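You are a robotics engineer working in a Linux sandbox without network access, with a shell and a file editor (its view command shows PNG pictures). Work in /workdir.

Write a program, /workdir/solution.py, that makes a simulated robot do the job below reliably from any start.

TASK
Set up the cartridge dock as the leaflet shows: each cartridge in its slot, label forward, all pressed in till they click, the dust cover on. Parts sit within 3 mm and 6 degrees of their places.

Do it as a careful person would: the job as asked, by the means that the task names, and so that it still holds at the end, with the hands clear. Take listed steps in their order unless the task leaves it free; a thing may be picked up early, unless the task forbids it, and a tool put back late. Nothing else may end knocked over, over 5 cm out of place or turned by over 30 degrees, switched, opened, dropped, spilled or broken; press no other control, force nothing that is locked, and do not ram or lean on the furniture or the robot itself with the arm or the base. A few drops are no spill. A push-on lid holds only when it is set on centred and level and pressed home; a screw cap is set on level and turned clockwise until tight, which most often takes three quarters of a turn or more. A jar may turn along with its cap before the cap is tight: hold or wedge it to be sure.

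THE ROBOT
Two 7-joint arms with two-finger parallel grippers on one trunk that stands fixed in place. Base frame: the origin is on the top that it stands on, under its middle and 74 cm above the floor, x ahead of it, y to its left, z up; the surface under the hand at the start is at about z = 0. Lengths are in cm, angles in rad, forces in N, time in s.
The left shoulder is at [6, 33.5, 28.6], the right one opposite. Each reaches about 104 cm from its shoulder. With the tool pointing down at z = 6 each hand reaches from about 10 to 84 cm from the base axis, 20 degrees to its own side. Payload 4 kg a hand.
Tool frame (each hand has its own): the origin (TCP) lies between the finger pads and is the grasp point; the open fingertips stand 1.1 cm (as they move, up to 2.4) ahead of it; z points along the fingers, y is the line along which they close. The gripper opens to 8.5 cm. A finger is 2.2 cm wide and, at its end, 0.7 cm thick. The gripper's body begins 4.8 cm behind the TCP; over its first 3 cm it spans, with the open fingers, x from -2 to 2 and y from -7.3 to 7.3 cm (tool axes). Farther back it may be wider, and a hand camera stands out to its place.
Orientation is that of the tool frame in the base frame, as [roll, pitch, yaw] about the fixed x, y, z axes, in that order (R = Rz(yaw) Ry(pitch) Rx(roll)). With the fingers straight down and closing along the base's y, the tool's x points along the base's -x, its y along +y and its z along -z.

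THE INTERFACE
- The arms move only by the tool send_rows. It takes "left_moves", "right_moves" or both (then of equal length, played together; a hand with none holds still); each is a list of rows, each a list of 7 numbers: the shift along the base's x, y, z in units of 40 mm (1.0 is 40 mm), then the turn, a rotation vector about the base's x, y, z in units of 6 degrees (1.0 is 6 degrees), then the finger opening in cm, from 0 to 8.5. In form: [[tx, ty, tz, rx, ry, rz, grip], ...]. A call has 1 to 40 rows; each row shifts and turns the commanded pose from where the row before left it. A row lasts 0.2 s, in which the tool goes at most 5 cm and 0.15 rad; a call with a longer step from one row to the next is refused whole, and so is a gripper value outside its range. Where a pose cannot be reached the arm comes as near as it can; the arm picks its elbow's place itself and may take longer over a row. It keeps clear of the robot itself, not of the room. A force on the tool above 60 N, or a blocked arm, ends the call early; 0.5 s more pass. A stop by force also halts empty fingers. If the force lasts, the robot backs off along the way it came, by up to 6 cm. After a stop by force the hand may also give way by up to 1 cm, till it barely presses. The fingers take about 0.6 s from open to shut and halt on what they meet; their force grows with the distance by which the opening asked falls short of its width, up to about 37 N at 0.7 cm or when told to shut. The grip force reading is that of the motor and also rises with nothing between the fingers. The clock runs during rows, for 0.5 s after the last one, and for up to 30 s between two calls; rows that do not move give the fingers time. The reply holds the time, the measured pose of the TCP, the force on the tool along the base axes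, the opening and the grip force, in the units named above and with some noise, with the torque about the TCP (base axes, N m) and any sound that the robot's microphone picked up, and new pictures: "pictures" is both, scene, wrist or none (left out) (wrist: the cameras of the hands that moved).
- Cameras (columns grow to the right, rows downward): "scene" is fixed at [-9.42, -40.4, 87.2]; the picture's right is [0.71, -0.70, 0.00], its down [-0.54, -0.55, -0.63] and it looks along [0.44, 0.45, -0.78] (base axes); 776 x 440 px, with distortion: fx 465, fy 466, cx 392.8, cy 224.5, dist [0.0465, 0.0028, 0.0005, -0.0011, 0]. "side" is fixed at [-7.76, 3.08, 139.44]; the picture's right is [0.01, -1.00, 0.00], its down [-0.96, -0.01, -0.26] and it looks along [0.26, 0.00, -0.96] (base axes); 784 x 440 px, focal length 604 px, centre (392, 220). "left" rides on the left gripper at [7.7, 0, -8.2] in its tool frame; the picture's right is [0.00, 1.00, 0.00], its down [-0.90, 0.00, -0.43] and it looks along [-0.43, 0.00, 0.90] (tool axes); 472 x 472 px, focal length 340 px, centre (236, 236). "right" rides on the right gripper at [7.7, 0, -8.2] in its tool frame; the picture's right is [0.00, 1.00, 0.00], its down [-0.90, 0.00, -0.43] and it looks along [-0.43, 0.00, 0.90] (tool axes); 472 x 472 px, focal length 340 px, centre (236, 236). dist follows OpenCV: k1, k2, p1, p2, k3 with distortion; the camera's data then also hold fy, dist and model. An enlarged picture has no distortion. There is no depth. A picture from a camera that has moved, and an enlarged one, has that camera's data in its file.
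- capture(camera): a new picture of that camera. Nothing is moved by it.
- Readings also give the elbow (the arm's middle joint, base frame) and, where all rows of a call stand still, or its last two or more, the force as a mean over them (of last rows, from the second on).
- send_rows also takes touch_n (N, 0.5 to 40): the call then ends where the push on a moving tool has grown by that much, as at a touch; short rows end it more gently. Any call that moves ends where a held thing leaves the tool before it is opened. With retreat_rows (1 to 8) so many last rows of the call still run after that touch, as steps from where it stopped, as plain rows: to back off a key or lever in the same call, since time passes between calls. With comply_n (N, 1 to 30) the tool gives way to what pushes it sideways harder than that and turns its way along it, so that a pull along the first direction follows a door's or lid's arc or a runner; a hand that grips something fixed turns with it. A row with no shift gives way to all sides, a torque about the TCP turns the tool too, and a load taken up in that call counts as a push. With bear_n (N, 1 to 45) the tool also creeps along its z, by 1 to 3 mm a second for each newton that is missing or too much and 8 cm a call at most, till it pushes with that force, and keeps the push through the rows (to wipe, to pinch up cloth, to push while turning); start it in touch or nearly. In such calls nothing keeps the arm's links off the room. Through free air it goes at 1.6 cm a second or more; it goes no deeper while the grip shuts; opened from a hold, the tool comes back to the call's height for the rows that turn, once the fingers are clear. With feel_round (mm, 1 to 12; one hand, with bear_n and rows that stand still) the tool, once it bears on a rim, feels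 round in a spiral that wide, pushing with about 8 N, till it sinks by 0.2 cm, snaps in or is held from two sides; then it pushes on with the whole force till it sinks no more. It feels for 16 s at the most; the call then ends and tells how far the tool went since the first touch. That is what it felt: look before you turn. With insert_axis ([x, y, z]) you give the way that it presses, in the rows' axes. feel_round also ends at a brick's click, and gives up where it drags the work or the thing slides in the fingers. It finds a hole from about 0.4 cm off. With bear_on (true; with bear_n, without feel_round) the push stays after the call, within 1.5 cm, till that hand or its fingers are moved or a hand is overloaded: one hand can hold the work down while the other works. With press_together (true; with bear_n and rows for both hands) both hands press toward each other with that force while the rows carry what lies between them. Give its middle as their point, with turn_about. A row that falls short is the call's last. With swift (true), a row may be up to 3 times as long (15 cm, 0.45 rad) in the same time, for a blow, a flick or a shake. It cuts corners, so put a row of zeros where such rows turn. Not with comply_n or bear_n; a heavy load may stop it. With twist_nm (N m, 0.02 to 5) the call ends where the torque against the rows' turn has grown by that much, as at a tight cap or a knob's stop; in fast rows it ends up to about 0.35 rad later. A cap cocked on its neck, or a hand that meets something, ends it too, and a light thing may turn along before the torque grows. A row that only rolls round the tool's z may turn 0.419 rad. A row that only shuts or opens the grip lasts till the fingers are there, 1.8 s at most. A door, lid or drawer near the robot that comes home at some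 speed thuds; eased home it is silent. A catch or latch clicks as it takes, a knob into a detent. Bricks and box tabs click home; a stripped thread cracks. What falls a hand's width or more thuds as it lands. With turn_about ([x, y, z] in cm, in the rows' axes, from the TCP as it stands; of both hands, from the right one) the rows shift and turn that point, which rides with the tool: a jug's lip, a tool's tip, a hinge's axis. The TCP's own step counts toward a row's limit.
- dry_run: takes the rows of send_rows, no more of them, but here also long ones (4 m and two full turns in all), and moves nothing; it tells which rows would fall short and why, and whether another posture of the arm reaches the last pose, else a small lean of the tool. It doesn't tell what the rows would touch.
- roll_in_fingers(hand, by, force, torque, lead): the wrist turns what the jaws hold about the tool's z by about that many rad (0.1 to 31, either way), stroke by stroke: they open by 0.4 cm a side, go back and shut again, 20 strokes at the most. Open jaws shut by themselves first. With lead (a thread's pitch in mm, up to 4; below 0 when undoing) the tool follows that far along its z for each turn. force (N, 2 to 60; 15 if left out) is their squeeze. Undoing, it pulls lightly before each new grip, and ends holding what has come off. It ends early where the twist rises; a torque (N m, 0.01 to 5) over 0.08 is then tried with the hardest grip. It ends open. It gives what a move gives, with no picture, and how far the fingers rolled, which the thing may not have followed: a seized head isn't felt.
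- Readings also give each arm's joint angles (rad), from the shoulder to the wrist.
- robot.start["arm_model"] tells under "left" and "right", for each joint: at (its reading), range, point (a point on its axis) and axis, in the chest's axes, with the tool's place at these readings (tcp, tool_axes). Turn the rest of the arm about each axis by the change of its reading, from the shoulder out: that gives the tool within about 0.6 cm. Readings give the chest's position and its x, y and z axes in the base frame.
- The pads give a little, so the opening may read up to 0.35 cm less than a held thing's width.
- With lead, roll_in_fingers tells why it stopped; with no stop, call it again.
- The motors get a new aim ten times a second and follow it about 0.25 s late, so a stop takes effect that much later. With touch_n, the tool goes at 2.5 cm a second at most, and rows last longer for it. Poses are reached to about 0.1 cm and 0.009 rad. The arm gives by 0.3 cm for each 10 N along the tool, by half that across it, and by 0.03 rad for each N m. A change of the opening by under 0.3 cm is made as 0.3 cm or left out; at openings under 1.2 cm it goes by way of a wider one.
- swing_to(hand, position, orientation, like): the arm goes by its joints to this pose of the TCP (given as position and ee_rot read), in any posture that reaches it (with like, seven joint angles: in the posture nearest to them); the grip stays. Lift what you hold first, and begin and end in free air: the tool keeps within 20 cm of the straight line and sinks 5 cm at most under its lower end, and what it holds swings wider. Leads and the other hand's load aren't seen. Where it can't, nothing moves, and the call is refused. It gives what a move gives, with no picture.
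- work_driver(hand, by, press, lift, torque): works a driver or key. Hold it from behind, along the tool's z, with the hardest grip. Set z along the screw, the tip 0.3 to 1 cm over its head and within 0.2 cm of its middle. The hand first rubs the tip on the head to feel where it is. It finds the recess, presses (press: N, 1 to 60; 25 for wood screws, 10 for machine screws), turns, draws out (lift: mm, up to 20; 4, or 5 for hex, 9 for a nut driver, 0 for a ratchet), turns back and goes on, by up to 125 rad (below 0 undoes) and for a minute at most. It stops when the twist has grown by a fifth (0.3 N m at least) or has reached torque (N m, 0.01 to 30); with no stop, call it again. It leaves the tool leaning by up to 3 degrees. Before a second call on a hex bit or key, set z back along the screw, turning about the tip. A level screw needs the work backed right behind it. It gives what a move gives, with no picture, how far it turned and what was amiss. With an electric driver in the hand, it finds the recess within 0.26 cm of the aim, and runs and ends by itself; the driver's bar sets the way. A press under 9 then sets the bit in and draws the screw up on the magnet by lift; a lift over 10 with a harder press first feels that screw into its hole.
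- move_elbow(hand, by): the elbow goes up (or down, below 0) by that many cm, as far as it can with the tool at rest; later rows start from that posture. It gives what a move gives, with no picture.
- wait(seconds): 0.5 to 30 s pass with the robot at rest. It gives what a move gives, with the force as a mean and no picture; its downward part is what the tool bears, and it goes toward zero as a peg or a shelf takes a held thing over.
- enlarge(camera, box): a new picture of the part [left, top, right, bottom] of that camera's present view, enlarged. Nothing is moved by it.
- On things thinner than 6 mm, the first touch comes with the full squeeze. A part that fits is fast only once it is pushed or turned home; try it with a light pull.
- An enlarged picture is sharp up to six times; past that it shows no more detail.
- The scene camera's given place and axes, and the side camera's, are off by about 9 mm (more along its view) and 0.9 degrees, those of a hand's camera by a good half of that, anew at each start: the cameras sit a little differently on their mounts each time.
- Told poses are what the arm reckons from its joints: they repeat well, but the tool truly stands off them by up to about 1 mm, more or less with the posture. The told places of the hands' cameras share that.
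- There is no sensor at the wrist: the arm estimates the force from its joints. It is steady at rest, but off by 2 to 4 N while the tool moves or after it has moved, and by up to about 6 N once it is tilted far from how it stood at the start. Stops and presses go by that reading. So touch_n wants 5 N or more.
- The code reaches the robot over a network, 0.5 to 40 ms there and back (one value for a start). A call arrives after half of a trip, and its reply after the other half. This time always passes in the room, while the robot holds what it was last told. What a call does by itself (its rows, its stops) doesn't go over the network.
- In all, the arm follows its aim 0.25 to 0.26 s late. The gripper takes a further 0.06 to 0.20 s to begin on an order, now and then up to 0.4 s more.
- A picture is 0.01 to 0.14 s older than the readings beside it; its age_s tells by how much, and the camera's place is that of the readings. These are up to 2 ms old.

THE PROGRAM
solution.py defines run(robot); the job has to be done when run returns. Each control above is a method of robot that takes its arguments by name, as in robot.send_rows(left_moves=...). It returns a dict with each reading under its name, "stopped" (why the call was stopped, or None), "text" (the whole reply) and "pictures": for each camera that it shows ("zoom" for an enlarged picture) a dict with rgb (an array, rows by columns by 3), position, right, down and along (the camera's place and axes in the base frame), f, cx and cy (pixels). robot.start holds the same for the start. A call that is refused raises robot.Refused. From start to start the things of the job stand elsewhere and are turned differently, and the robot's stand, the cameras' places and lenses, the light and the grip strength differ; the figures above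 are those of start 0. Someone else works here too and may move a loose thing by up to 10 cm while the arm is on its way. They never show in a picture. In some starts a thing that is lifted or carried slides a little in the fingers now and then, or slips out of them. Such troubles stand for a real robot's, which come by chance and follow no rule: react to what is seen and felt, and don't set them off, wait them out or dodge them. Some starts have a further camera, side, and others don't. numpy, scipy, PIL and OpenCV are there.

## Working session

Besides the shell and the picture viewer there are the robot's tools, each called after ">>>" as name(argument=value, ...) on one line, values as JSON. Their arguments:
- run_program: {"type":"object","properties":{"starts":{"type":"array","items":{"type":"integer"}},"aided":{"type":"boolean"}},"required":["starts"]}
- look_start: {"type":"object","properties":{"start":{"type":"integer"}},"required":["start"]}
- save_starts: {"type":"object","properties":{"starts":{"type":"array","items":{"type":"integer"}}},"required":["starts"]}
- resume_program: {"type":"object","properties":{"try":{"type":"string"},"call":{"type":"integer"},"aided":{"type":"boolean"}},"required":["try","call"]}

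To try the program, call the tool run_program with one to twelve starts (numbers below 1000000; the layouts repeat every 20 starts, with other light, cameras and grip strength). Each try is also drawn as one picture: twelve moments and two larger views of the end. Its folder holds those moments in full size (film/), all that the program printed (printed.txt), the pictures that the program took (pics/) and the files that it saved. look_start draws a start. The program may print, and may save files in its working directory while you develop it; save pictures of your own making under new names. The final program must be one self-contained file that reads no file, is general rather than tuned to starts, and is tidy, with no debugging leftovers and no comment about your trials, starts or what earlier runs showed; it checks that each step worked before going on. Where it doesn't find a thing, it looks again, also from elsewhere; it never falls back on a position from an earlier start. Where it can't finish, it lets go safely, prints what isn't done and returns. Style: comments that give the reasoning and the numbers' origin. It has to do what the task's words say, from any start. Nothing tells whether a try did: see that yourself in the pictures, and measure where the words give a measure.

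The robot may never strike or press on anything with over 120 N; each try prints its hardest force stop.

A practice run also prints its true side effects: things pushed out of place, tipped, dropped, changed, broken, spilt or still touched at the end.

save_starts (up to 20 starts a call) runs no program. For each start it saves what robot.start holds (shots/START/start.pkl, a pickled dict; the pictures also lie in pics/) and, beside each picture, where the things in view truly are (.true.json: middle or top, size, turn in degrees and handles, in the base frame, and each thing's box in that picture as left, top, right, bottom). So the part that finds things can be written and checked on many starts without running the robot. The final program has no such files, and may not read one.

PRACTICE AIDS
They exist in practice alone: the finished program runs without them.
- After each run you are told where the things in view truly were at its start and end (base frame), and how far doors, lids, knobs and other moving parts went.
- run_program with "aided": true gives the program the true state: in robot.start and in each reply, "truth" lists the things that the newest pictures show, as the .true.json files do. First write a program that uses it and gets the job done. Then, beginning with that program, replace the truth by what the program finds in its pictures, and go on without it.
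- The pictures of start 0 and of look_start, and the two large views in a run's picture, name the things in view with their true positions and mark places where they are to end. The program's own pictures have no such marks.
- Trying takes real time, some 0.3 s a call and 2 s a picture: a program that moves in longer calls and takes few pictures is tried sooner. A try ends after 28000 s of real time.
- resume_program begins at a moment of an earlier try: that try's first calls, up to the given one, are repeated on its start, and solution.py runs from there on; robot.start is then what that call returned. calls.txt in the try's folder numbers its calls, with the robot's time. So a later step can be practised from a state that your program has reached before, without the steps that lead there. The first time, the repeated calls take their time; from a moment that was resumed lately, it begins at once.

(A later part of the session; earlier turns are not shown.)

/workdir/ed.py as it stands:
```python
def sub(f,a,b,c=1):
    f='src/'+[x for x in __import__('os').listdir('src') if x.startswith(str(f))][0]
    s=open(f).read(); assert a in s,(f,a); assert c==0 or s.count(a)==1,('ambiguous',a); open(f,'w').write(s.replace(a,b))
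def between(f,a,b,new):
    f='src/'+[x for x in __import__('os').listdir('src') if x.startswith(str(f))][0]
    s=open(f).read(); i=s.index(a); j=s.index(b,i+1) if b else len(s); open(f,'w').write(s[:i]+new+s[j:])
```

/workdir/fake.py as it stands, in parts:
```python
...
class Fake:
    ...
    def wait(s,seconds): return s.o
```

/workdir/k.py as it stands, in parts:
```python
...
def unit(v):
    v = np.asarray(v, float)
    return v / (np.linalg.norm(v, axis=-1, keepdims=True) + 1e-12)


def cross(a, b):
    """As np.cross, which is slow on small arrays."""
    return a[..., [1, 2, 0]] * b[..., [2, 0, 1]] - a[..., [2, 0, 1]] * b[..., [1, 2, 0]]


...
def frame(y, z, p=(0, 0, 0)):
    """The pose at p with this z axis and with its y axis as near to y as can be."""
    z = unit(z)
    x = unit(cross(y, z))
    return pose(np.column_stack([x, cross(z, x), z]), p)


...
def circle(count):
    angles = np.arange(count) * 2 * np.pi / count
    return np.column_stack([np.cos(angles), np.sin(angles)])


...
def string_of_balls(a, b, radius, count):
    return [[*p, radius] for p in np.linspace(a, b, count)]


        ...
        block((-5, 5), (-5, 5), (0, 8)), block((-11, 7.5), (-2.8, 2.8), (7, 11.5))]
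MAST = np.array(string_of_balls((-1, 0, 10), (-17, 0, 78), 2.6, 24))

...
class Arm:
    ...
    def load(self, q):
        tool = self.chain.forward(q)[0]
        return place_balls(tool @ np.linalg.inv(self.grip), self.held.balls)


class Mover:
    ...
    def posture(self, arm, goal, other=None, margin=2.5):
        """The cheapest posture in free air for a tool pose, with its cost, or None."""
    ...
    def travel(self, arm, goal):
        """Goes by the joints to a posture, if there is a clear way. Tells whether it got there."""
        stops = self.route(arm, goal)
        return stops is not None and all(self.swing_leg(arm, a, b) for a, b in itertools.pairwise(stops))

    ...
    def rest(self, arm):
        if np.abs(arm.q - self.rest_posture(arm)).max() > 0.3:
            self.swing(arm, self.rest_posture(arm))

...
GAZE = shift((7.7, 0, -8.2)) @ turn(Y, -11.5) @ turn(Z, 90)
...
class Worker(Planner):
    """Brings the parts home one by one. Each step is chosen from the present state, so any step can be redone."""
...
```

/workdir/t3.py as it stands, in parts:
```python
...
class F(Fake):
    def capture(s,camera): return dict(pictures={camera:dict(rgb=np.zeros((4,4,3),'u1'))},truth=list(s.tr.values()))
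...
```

View /workdir/tmp/m.png

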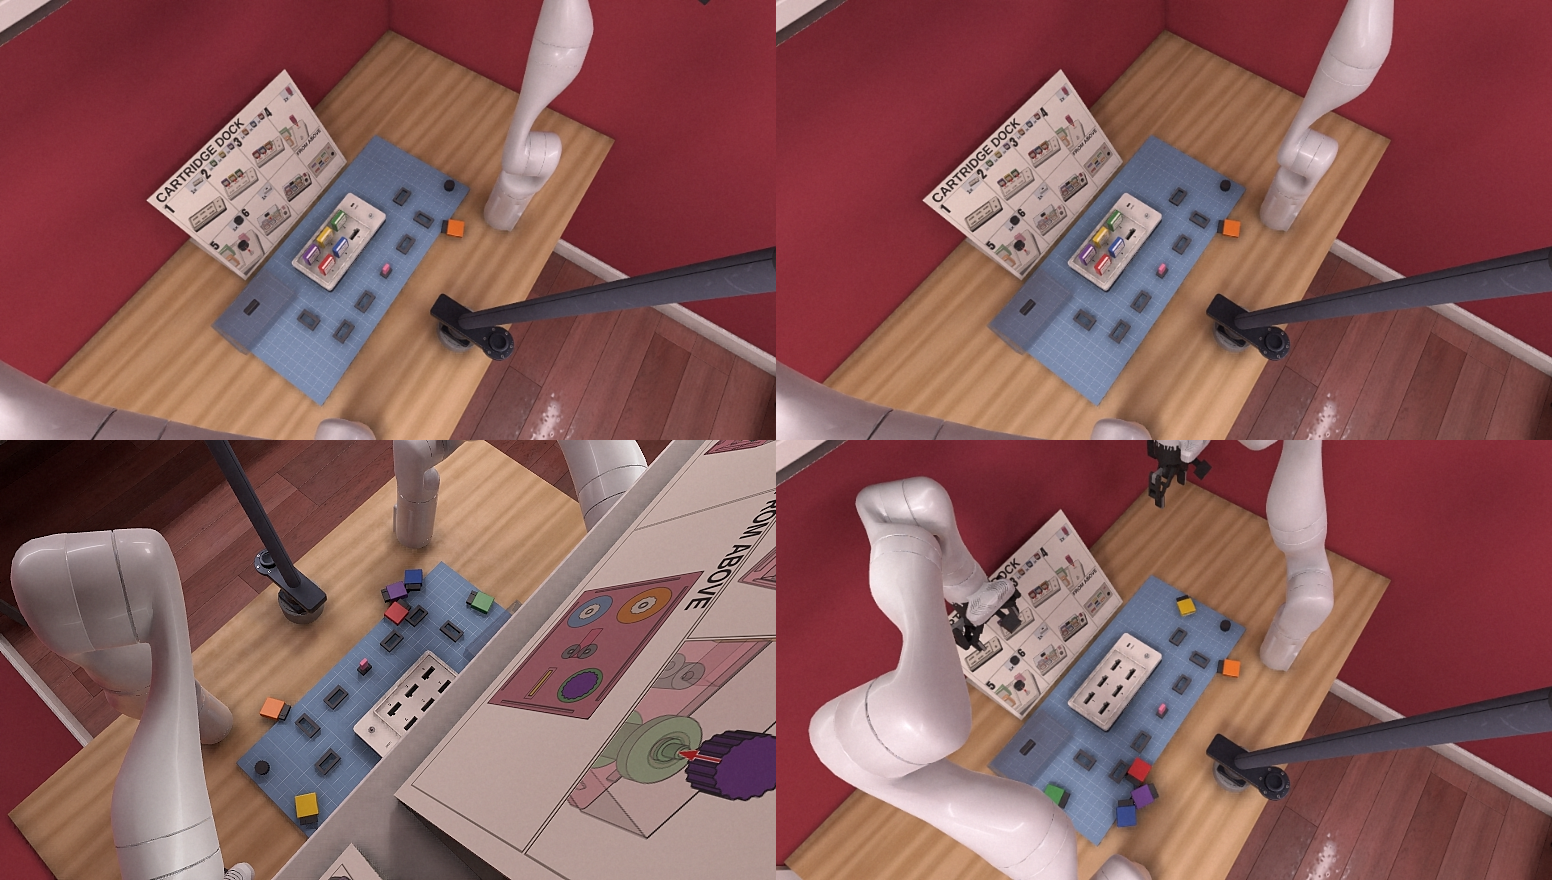

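```bash
cd /workdir; cat src/*.py > k.py; cat > tmp/tail.py <<'E'


def run(robot):
    import pickle
    w = Worker(robot)
    out = []
    for arm in w.arms:
        w.rest(arm)
    for arm, eyes in ((w.right, [(25, -28, 72), (5, -40, 90)]), (w.left, [(25, 28, 72), (30, 8, 88)])):
        for eye in eyes:
            along = unit(np.array([-16, 0, 82.0]) - eye)
            opts = []
            for right in (cross(along, Z), cross(Z, along), Z, -Z):
                T = frame(cross(along, unit(right)), along, eye) @ np.linalg.inv(GAZE)
                if o := w.posture(arm, T, margin=5):
                    opts.append((o[1], o[0]))
            if not opts:
                print("no posture", arm.name, eye); continue
            q = min(opts, key=lambda o: o[0])[1]
            if w.travel(arm, q):
                robot.wait(seconds=0.5)
                p = robot.capture(camera=arm.name)["pictures"][arm.name]
                out.append(p)
        w.rest(arm)
    pickle.dump(out, open("mast.pkl", "wb"))
E
cat src/*.py tmp/tail.py > solution.py
```

```text
(no output)
```

>>> run_program(starts=[5316])

```text
start 5316: the program ran to its end; ended at 26 s after 8 calls; force stops 0; side effects: none; picture: runs/032_start5316/film.png
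truly, at the start (base frame, cm): dust cover middle [41.4, 23.3, 4.3], turned -93.0 degrees; purple design cartridge middle [14.0, 16.5, 1.3], turned 149.0 degrees; yellow design cartridge middle [34.3, -31.3, 1.7], turned -126.0 degrees; green design cartridge middle [30.5, 28.1, 1.7], turned 105.0 degrees; red design cartridge middle [18.3, 13.3, 1.7], turned 3.0 degrees; blue design cartridge middle [15.3, 22.0, 1.5], turned -140.0 degrees; orange design cartridge middle [14.5, -21.7, 1.3], turned -65.0 degrees; link stick middle [22.0, -2.0, 3.2], turned -90.0 degrees; selector knob middle [21.6, -31.9, 1.8], turned -176.0 degrees; dock leaflet middle [59.5, -2.0, 13.3], turned -90.0 degrees; cartridge dock middle [36.0, -2.0, 3.2], turned -90.0 degrees; blue project board middle [32.5, -2.0, 1.0], turned -90.0 degrees
truly, at the end (base frame, cm): dust cover middle [41.4, 23.3, 4.3], turned -93.0 degrees; purple design cartridge middle [14.0, 16.5, 1.3], turned 149.0 degrees; yellow design cartridge middle [34.3, -31.3, 1.7], turned -126.0 degrees; green design cartridge middle [30.5, 28.1, 1.7], turned 105.0 degrees; red design cartridge middle [18.3, 13.3, 1.7], turned 3.0 degrees; blue design cartridge middle [15.3, 22.0, 1.5], turned -140.0 degrees; orange design cartridge middle [14.5, -21.7, 1.3], turned -65.0 degrees; link stick middle [22.0, -2.0, 3.2], turned -90.0 degrees; selector knob middle [21.6, -31.9, 1.8], turned -176.0 degrees
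no posture right (25, -28, 72)
no posture right (5, -40, 90)
no posture left (30, 8, 88)
```

```bash
cd /workdir; cp final_029.py solution.py; python - <<'E'
import pickle,cv2,numpy as np
from k import *
P=pickle.load(open('runs/032_start5316/mast.pkl','rb'))
ims=[]
for p in P:
    im=cv2.resize(p['rgb'][...,::-1].copy(),None,fx=2,fy=2)
    R=np.array([p['right'],p['down'],p['along']]); print(p['position'],R)
    for pt,c in [(b[:3],(0,255,0)) for b in MAST]+[((-8.97,-4.43,86.36),(0,0,255))]+[((-17-0.235*d,0,78+d),(0,255,255)) for d in (5,10,15,20)]:
        v=R@(np.array(pt)-p['position']); u=(int(2*(p['cx']+p['f']*v[0]/v[2])),int(2*(p['cy']+p['f']*v[1]/v[2])))
        cv2.circle(im,u,4,c,-1)
    ims.append(im)
cv2.imwrite('tmp/m.png',np.hstack(ims))
E
```

```text
[25.01 28.02 72.01] [[-5.672e-01  8.236e-01  3.000e-04]
 [ 3.670e-02  2.580e-02 -9.990e-01]
 [-8.227e-01 -5.666e-01 -4.480e-02]]
```

View /workdir/tmp/m.png

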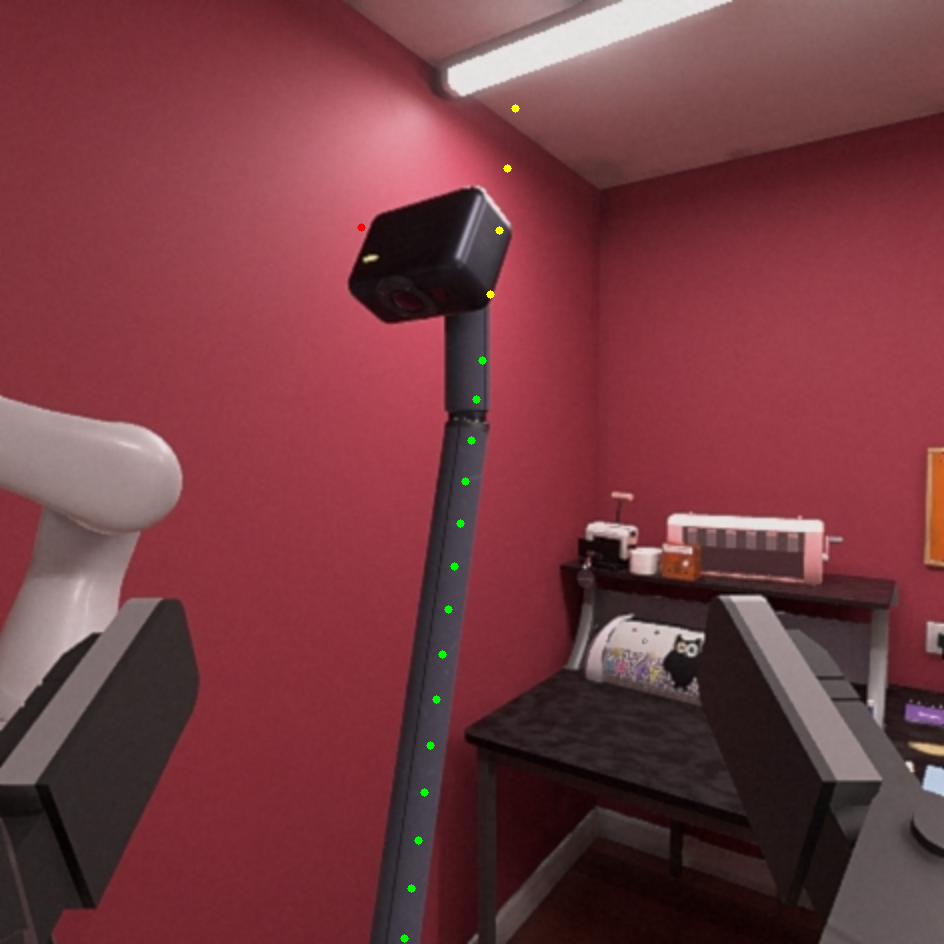

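```bash
cd /workdir; sed -n 570,664p runs/029_start5312/calls.txt | awk '{printf "%s %s %s; ", $1,$2,$4}'; echo; ls runs/029_start5312/pics/*.png | tail -22 | xargs -n1 basename | tr '\n' ' '; echo;  sed -n 560,675p runs/029_start5314/calls.txt | awk '{printf "%s %s %s; ", $1,$2,$4}'; echo; ls runs/029_start5314/pics/*.png | tail -26 | xargs -n1 basename | tr '\n' ' '
python - <<'E'
import cv2,glob,numpy as np
for s,n in ((5312,20),(5314,25)):
    f=[x for x in sorted(glob.glob(f'runs/029_start{s}/pics/*.png'))][-n:]
    ims=[]
    for x in f:
        im=cv2.resize(cv2.imread(x),(354,354),interpolation=cv2.INTER_AREA); cv2.putText(im,x.split('/')[-1],(4,16),0,.55,(0,255,255),1); ims.append(im)
    cv2.imwrite(f'tmp/c{s}.png',np.vstack([np.hstack(ims[i:i+5]) for i in range(0,n,5)]))
E
```

```text
570 992.8 swing_to; 571 993.9 swing_to; 572 995.1 swing_to; 573 996.2 swing_to; 574 1001.1 swing_to; 575 1003.3 swing_to; 576 1004.3 wait; 577 1004.3 capture; 578 1007.1 swing_to; 579 1009.2 swing_to; 580 1010.2 wait; 581 1010.2 capture; 582 1011.0 send_rows; 583 1013.9 send_rows; 584 1015.0 send_rows; 585 1016.6 send_rows; 586 1033.7 send_rows; 587 1035.8 send_rows; 588 1036.9 send_rows; 589 1038.6 send_rows; 590 1040.9 swing_to; 591 1042.4 send_rows; 592 1043.4 wait; 593 1043.4 capture; 594 1047.6 swing_to; 595 1048.6 wait; 596 1048.6 capture; 597 1055.3 swing_to; 598 1056.3 wait; 599 1056.3 capture; 600 1057.9 wait; 601 1059.5 swing_to; 602 1060.5 wait; 603 1060.5 capture; 604 1063.3 swing_to; 605 1064.3 wait; 606 1064.4 capture; 607 1067.4 swing_to; 608 1068.4 wait; 609 1068.4 capture; 610 1072.6 swing_to; 611 1074.1 send_rows; 612 1075.1 wait; 613 1075.1 capture; 614 1077.6 send_rows; 615 1078.6 wait; 616 1078.6 capture; 617 1079.5 send_rows; 618 1081.2 send_rows; 619 1082.5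 send_rows; 620 1084.0 send_rows; 621 1085.3 send_rows; 622 1086.1 swing_to; 623 1086.9 swing_to; 624 1089.7 swing_to; 625 1092.0 swing_to; 626 1093.0 wait; 627 1093.1 capture; 628 1096.3 swing_to; 629 1097.9 swing_to; 630 1099.0 wait; 631 1099.0 capture; 632 1099.7 send_rows; 633 1102.4 send_rows; 634 1103.9 wait; 635 1105.0 send_rows; 636 1105.8 swing_to; 637 1106.5 swing_to; 638 1108.9 swing_to; 639 1111.7 swing_to; 640 1112.7 wait; 641 1112.8 capture; 642 1116.2 swing_to; 643 1117.6 swing_to; 644 1118.6 wait; 645 1118.6 capture; 646 1119.5 send_rows; 647 1122.4 send_rows; 648 1123.5 send_rows; 649 1125.3 send_rows; 650 1135.9 send_rows; 651 1137.5 send_rows; 652 1138.9 send_rows; 653 1140.6 send_rows; 654 1142.2 swing_to; 655 1143.7 send_rows; 656 1144.7 wait; 657 1144.7 capture; 658 1147.2 swing_to; 659 1148.2 wait; 660 1148.2 capture; 661 1152.3 swing_to; 662 1153.3 wait; 663 1153.3 capture; 664 1159.9 swing_to; 
602_left.png 605_left.png 608_left.png 612_left.png 615_left.png 629_right.png 633_left.png 645_left.png 648_left.png 651_left.png 656_left.png 659_left.png 662_left.png 666_left.png 669_left.png 680_right.png 684_left.png 694_right.png 699_left.png 711_left.png 714_left.png 717_left.png 
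560 976.3 send_rows; 561 977.6 send_rows; 562 978.9 swing_to; 563 980.1 swing_to; 564 981.3 swing_to; 565 982.4 swing_to; 566 985.9 swing_to; 567 988.2 swing_to; 568 989.2 wait; 569 989.2 capture; 570 995.2 swing_to; 571 997.2 swing_to; 572 1001.8 swing_to; 573 1004.1 swing_to; 574 1005.5 swing_to; 575 1006.5 wait; 576 1006.5 capture; 577 1008.5 swing_to; 578 1010.6 swing_to; 579 1013.5 swing_to; 580 1016.3 swing_to; 581 1017.3 wait; 582 1017.4 capture; 583 1018.1 send_rows; 584 1021.0 send_rows; 585 1022.2 send_rows; 586 1023.6 send_rows; 587 1035.8 send_rows; 588 1037.6 send_rows; 589 1039.1 wait; 590 1040.8 send_rows; 591 1041.6 swing_to; 592 1042.4 swing_to; 593 1047.4 swing_to; 594 1049.9 swing_to; 595 1050.9 wait; 596 1050.9 capture; 597 1055.0 swing_to; 598 1056.8 swing_to; 599 1057.8 wait; 600 1057.9 capture; 601 1058.6 send_rows; 602 1061.6 send_rows; 603 1062.7 send_rows; 604 1064.3 send_rows; 605 1076.5 send_rows; 606 1078.2 send_rows; 607 1079.5 send_rows; 608 1081.2 send_rows; 609 1083.6 swing_to; 610 1085.1 send_rows; 611 1086.1 wait; 612 1086.2 capture; 613 1089.8 swing_to; 614 1090.8 wait; 615 1090.8 capture; 616 1093.9 swing_to; 617 1094.9 wait; 618 1095.0 capture; 619 1096.6 wait; 620 1097.7 swing_to; 621 1098.7 wait; 622 1098.7 capture; 623 1101.2 swing_to; 624 1102.2 wait; 625 1102.2 capture; 626 1105.8 swing_to; 627 1106.9 wait; 628 1106.9 capture; 629 1109.8 swing_to; 630 1111.1 swing_to; 631 1113.9 swing_to; 632 1117.3 swing_to; 633 1119.6 swing_to; 634 1121.1 send_rows; 635 1122.1 wait; 636 1122.1 capture; 637 1124.5 send_rows; 638 1125.5 wait; 639 1125.5 capture; 640 1126.4 send_rows; 641 1128.1 send_rows; 642 1129.6 send_rows; 643 1131.2 send_rows; 644 1132.5 send_rows; 645 1133.3 swing_to; 646 1134.0 swing_to; 647 1137.2 swing_to; 648 1139.8 swing_to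; 649 1140.8 wait; 650 1140.8 capture; 651 1143.4 swing_to; 652 1145.4 swing_to; 653 1146.4 wait; 654 1146.4 capture; 655 1147.2 send_rows; 656 1150.0 send_rows; 657 1151.2 send_rows; 658 1152.9 send_rows; 659 1157.2 send_rows; 660 1159.2 send_rows; 661 1160.5 send_rows; 662 1162.2 send_rows; 663 1165.4 swing_to; 664 1167.2 swing_to; 665 1169.9 swing_to; 666 1172.1 swing_to; 667 1173.1 wait; 668 1173.2 capture; 669 1175.6 swing_to; 670 1176.6 wait; 671 1176.7 capture; 672 1180.1 swing_to; 673 1181.2 wait; 674 1181.2 capture; 675 1187.1 swing_to; 
586_left.png 589_left.png 592_left.png 595_left.png 598_left.png 601_left.png 605_left.png 608_left.png 621_right.png 629_right.png 635_left.png 650_right.png 654_left.png 666_left.png 669_left.png 672_left.png 676_left.png 679_left.png 683_left.png 691_right.png 694_right.png 705_left.png 709_right.png 724_left.png 727_left.png 730_left.png 
```

View /workdir/tmp/c5312.png

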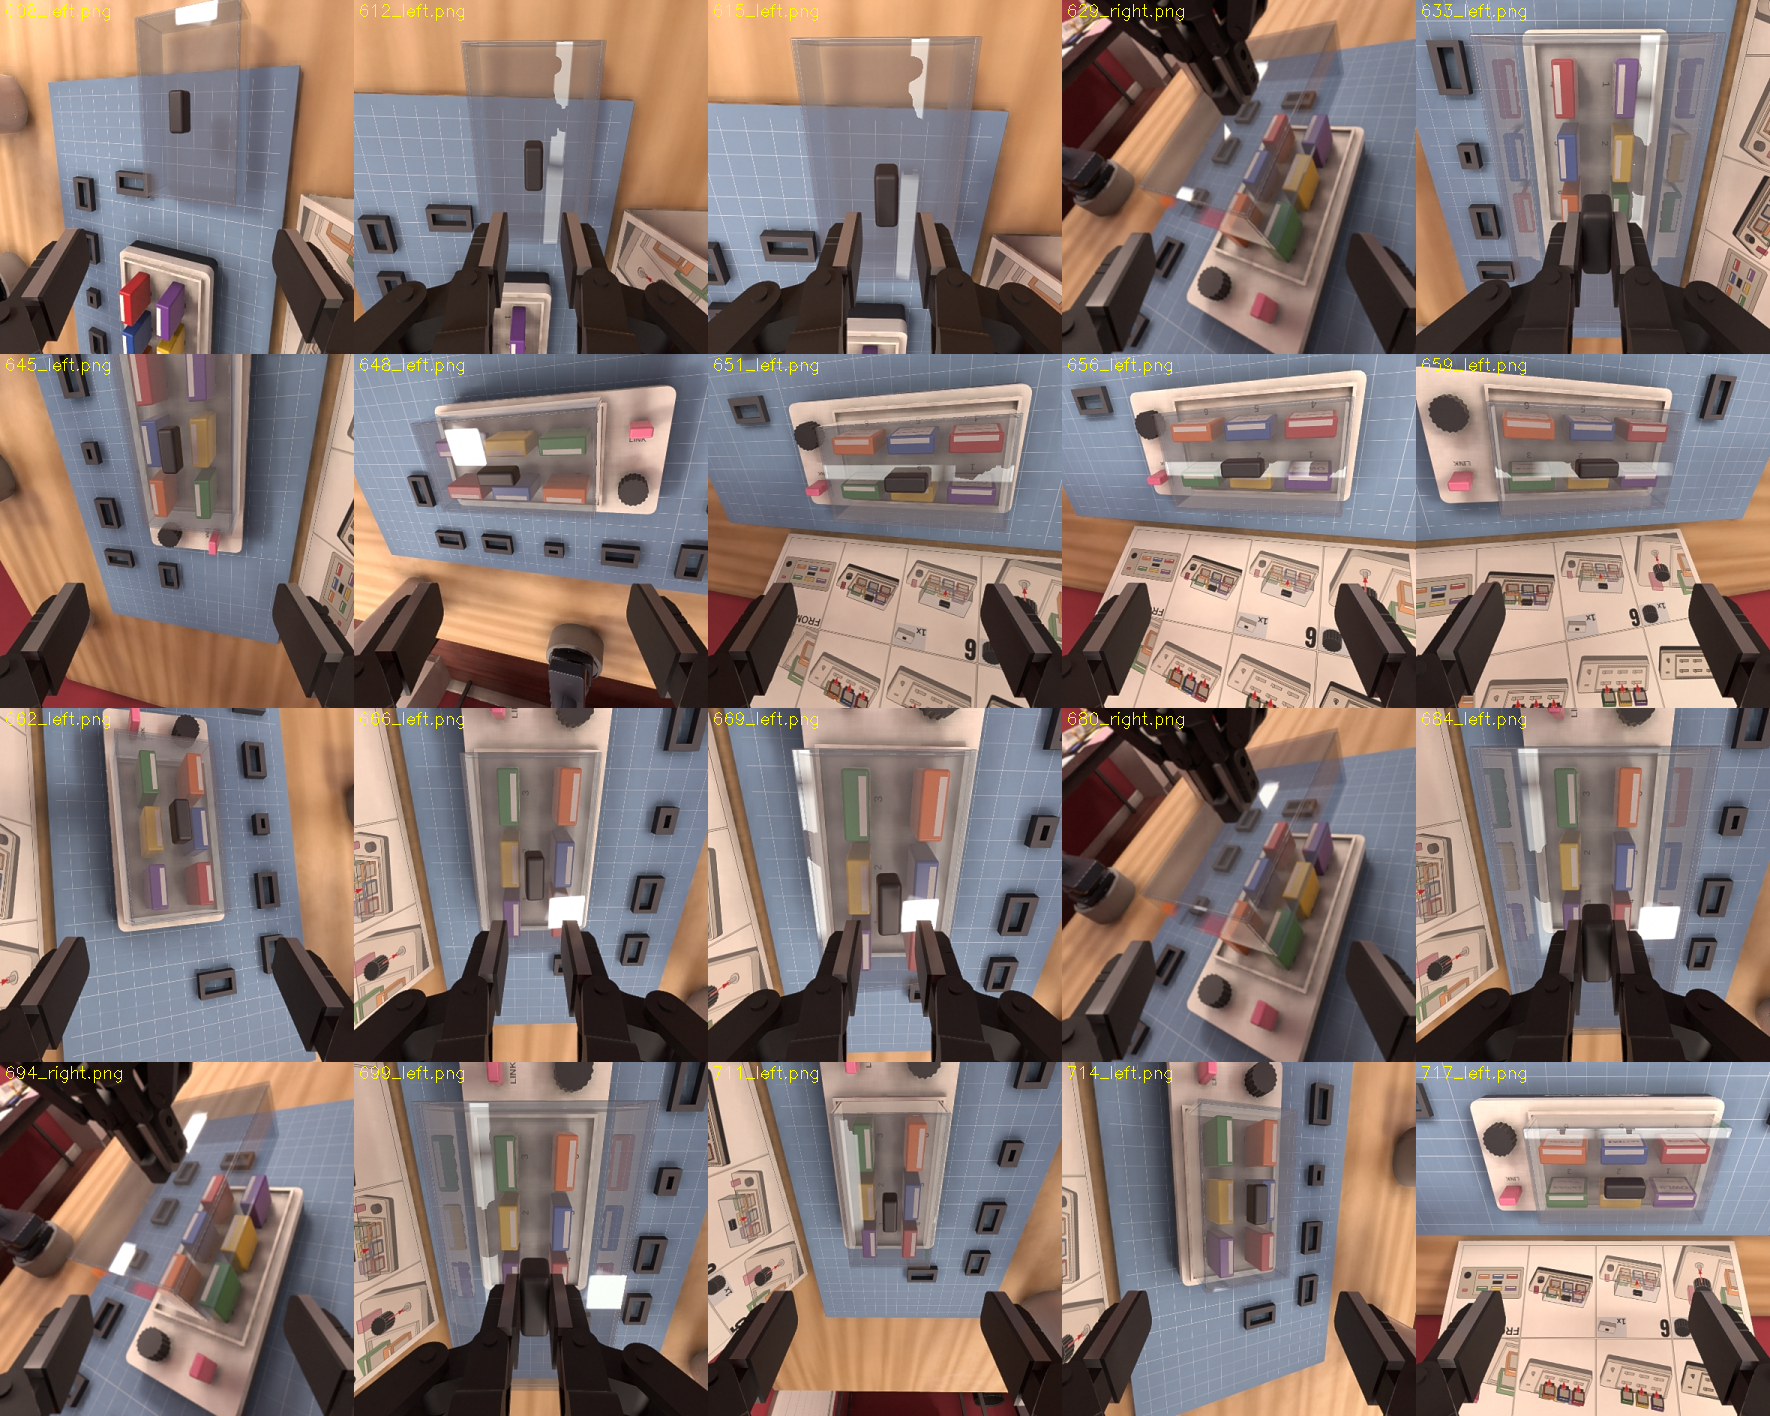

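View /workdir/tmp/c5314.png

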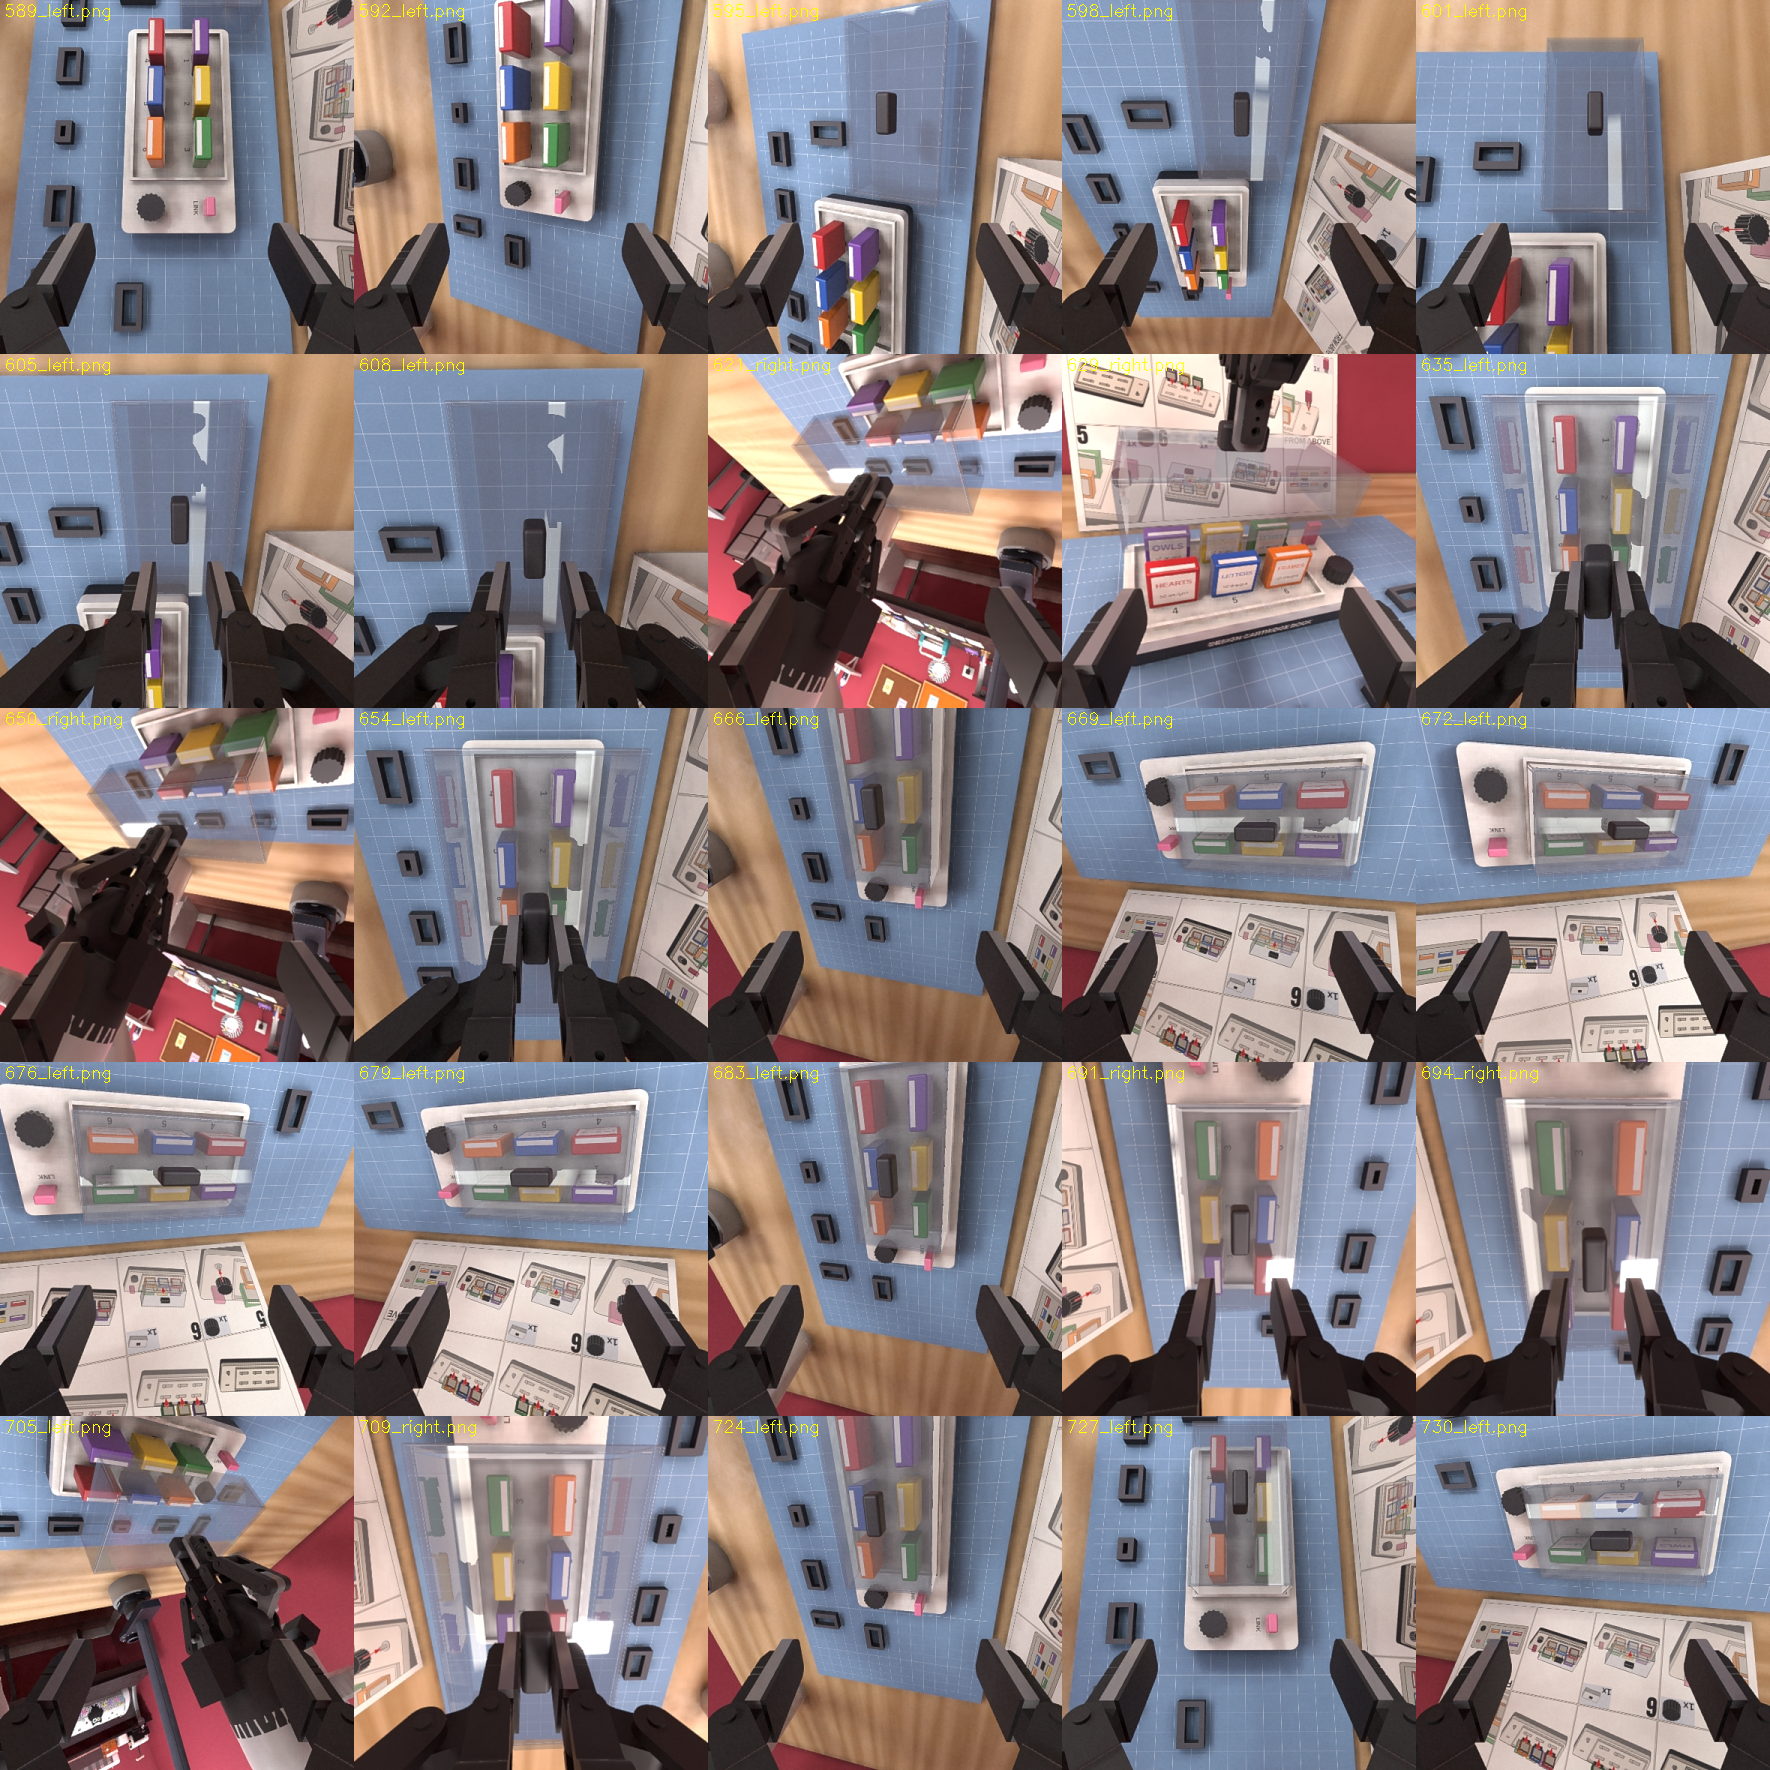

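```bash
cd /workdir; export OMP_NUM_THREADS=1 OPENBLAS_NUM_THREADS=1; PYTHONPATH=. python - <<'E'
from ed import *
sub(30,"MAST = np.array(string_of_balls((-1, 0, 10), (-17, 0, 78), 2.6, 24))",
"""# The mast leans back and carries a camera head that is about 13 cm from corner to corner.
MAST = np.array(string_of_balls((-1, 0, 10), (-17, 0, 78), 2.6, 24) + [[-11.5, 0, 84.5, 9]])""")
E
cat src/*.py > solution.py; cp solution.py k.py; python -c "import solution"; diff solution.py final_029.py; grep -n MAST solution.py
```

```text
259,260c259
< # The mast leans back and carries a camera head that is about 13 cm from corner to corner.
< MAST = np.array(string_of_balls((-1, 0, 10), (-17, 0, 78), 2.6, 24) + [[-11.5, 0, 84.5, 9]])
---
> MAST = np.array(string_of_balls((-1, 0, 10), (-17, 0, 78), 2.6, 24))
260:MAST = np.array(string_of_balls((-1, 0, 10), (-17, 0, 78), 2.6, 24) + [[-11.5, 0, 84.5, 9]])
384:        around = np.vstack([MAST, arm.other.body() if other is None else other])
395:            around = np.vstack([MAST, arm.foot, arm.other.body() if other is None else other])
782:        self.robot = np.vstack([links, arm.foot, arm.other.body(), MAST])
1441:                if option and gap_to_balls(sight, np.vstack([arm.balls(option[0][None])[0][0], arm.foot, MAST])) > 0:
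```

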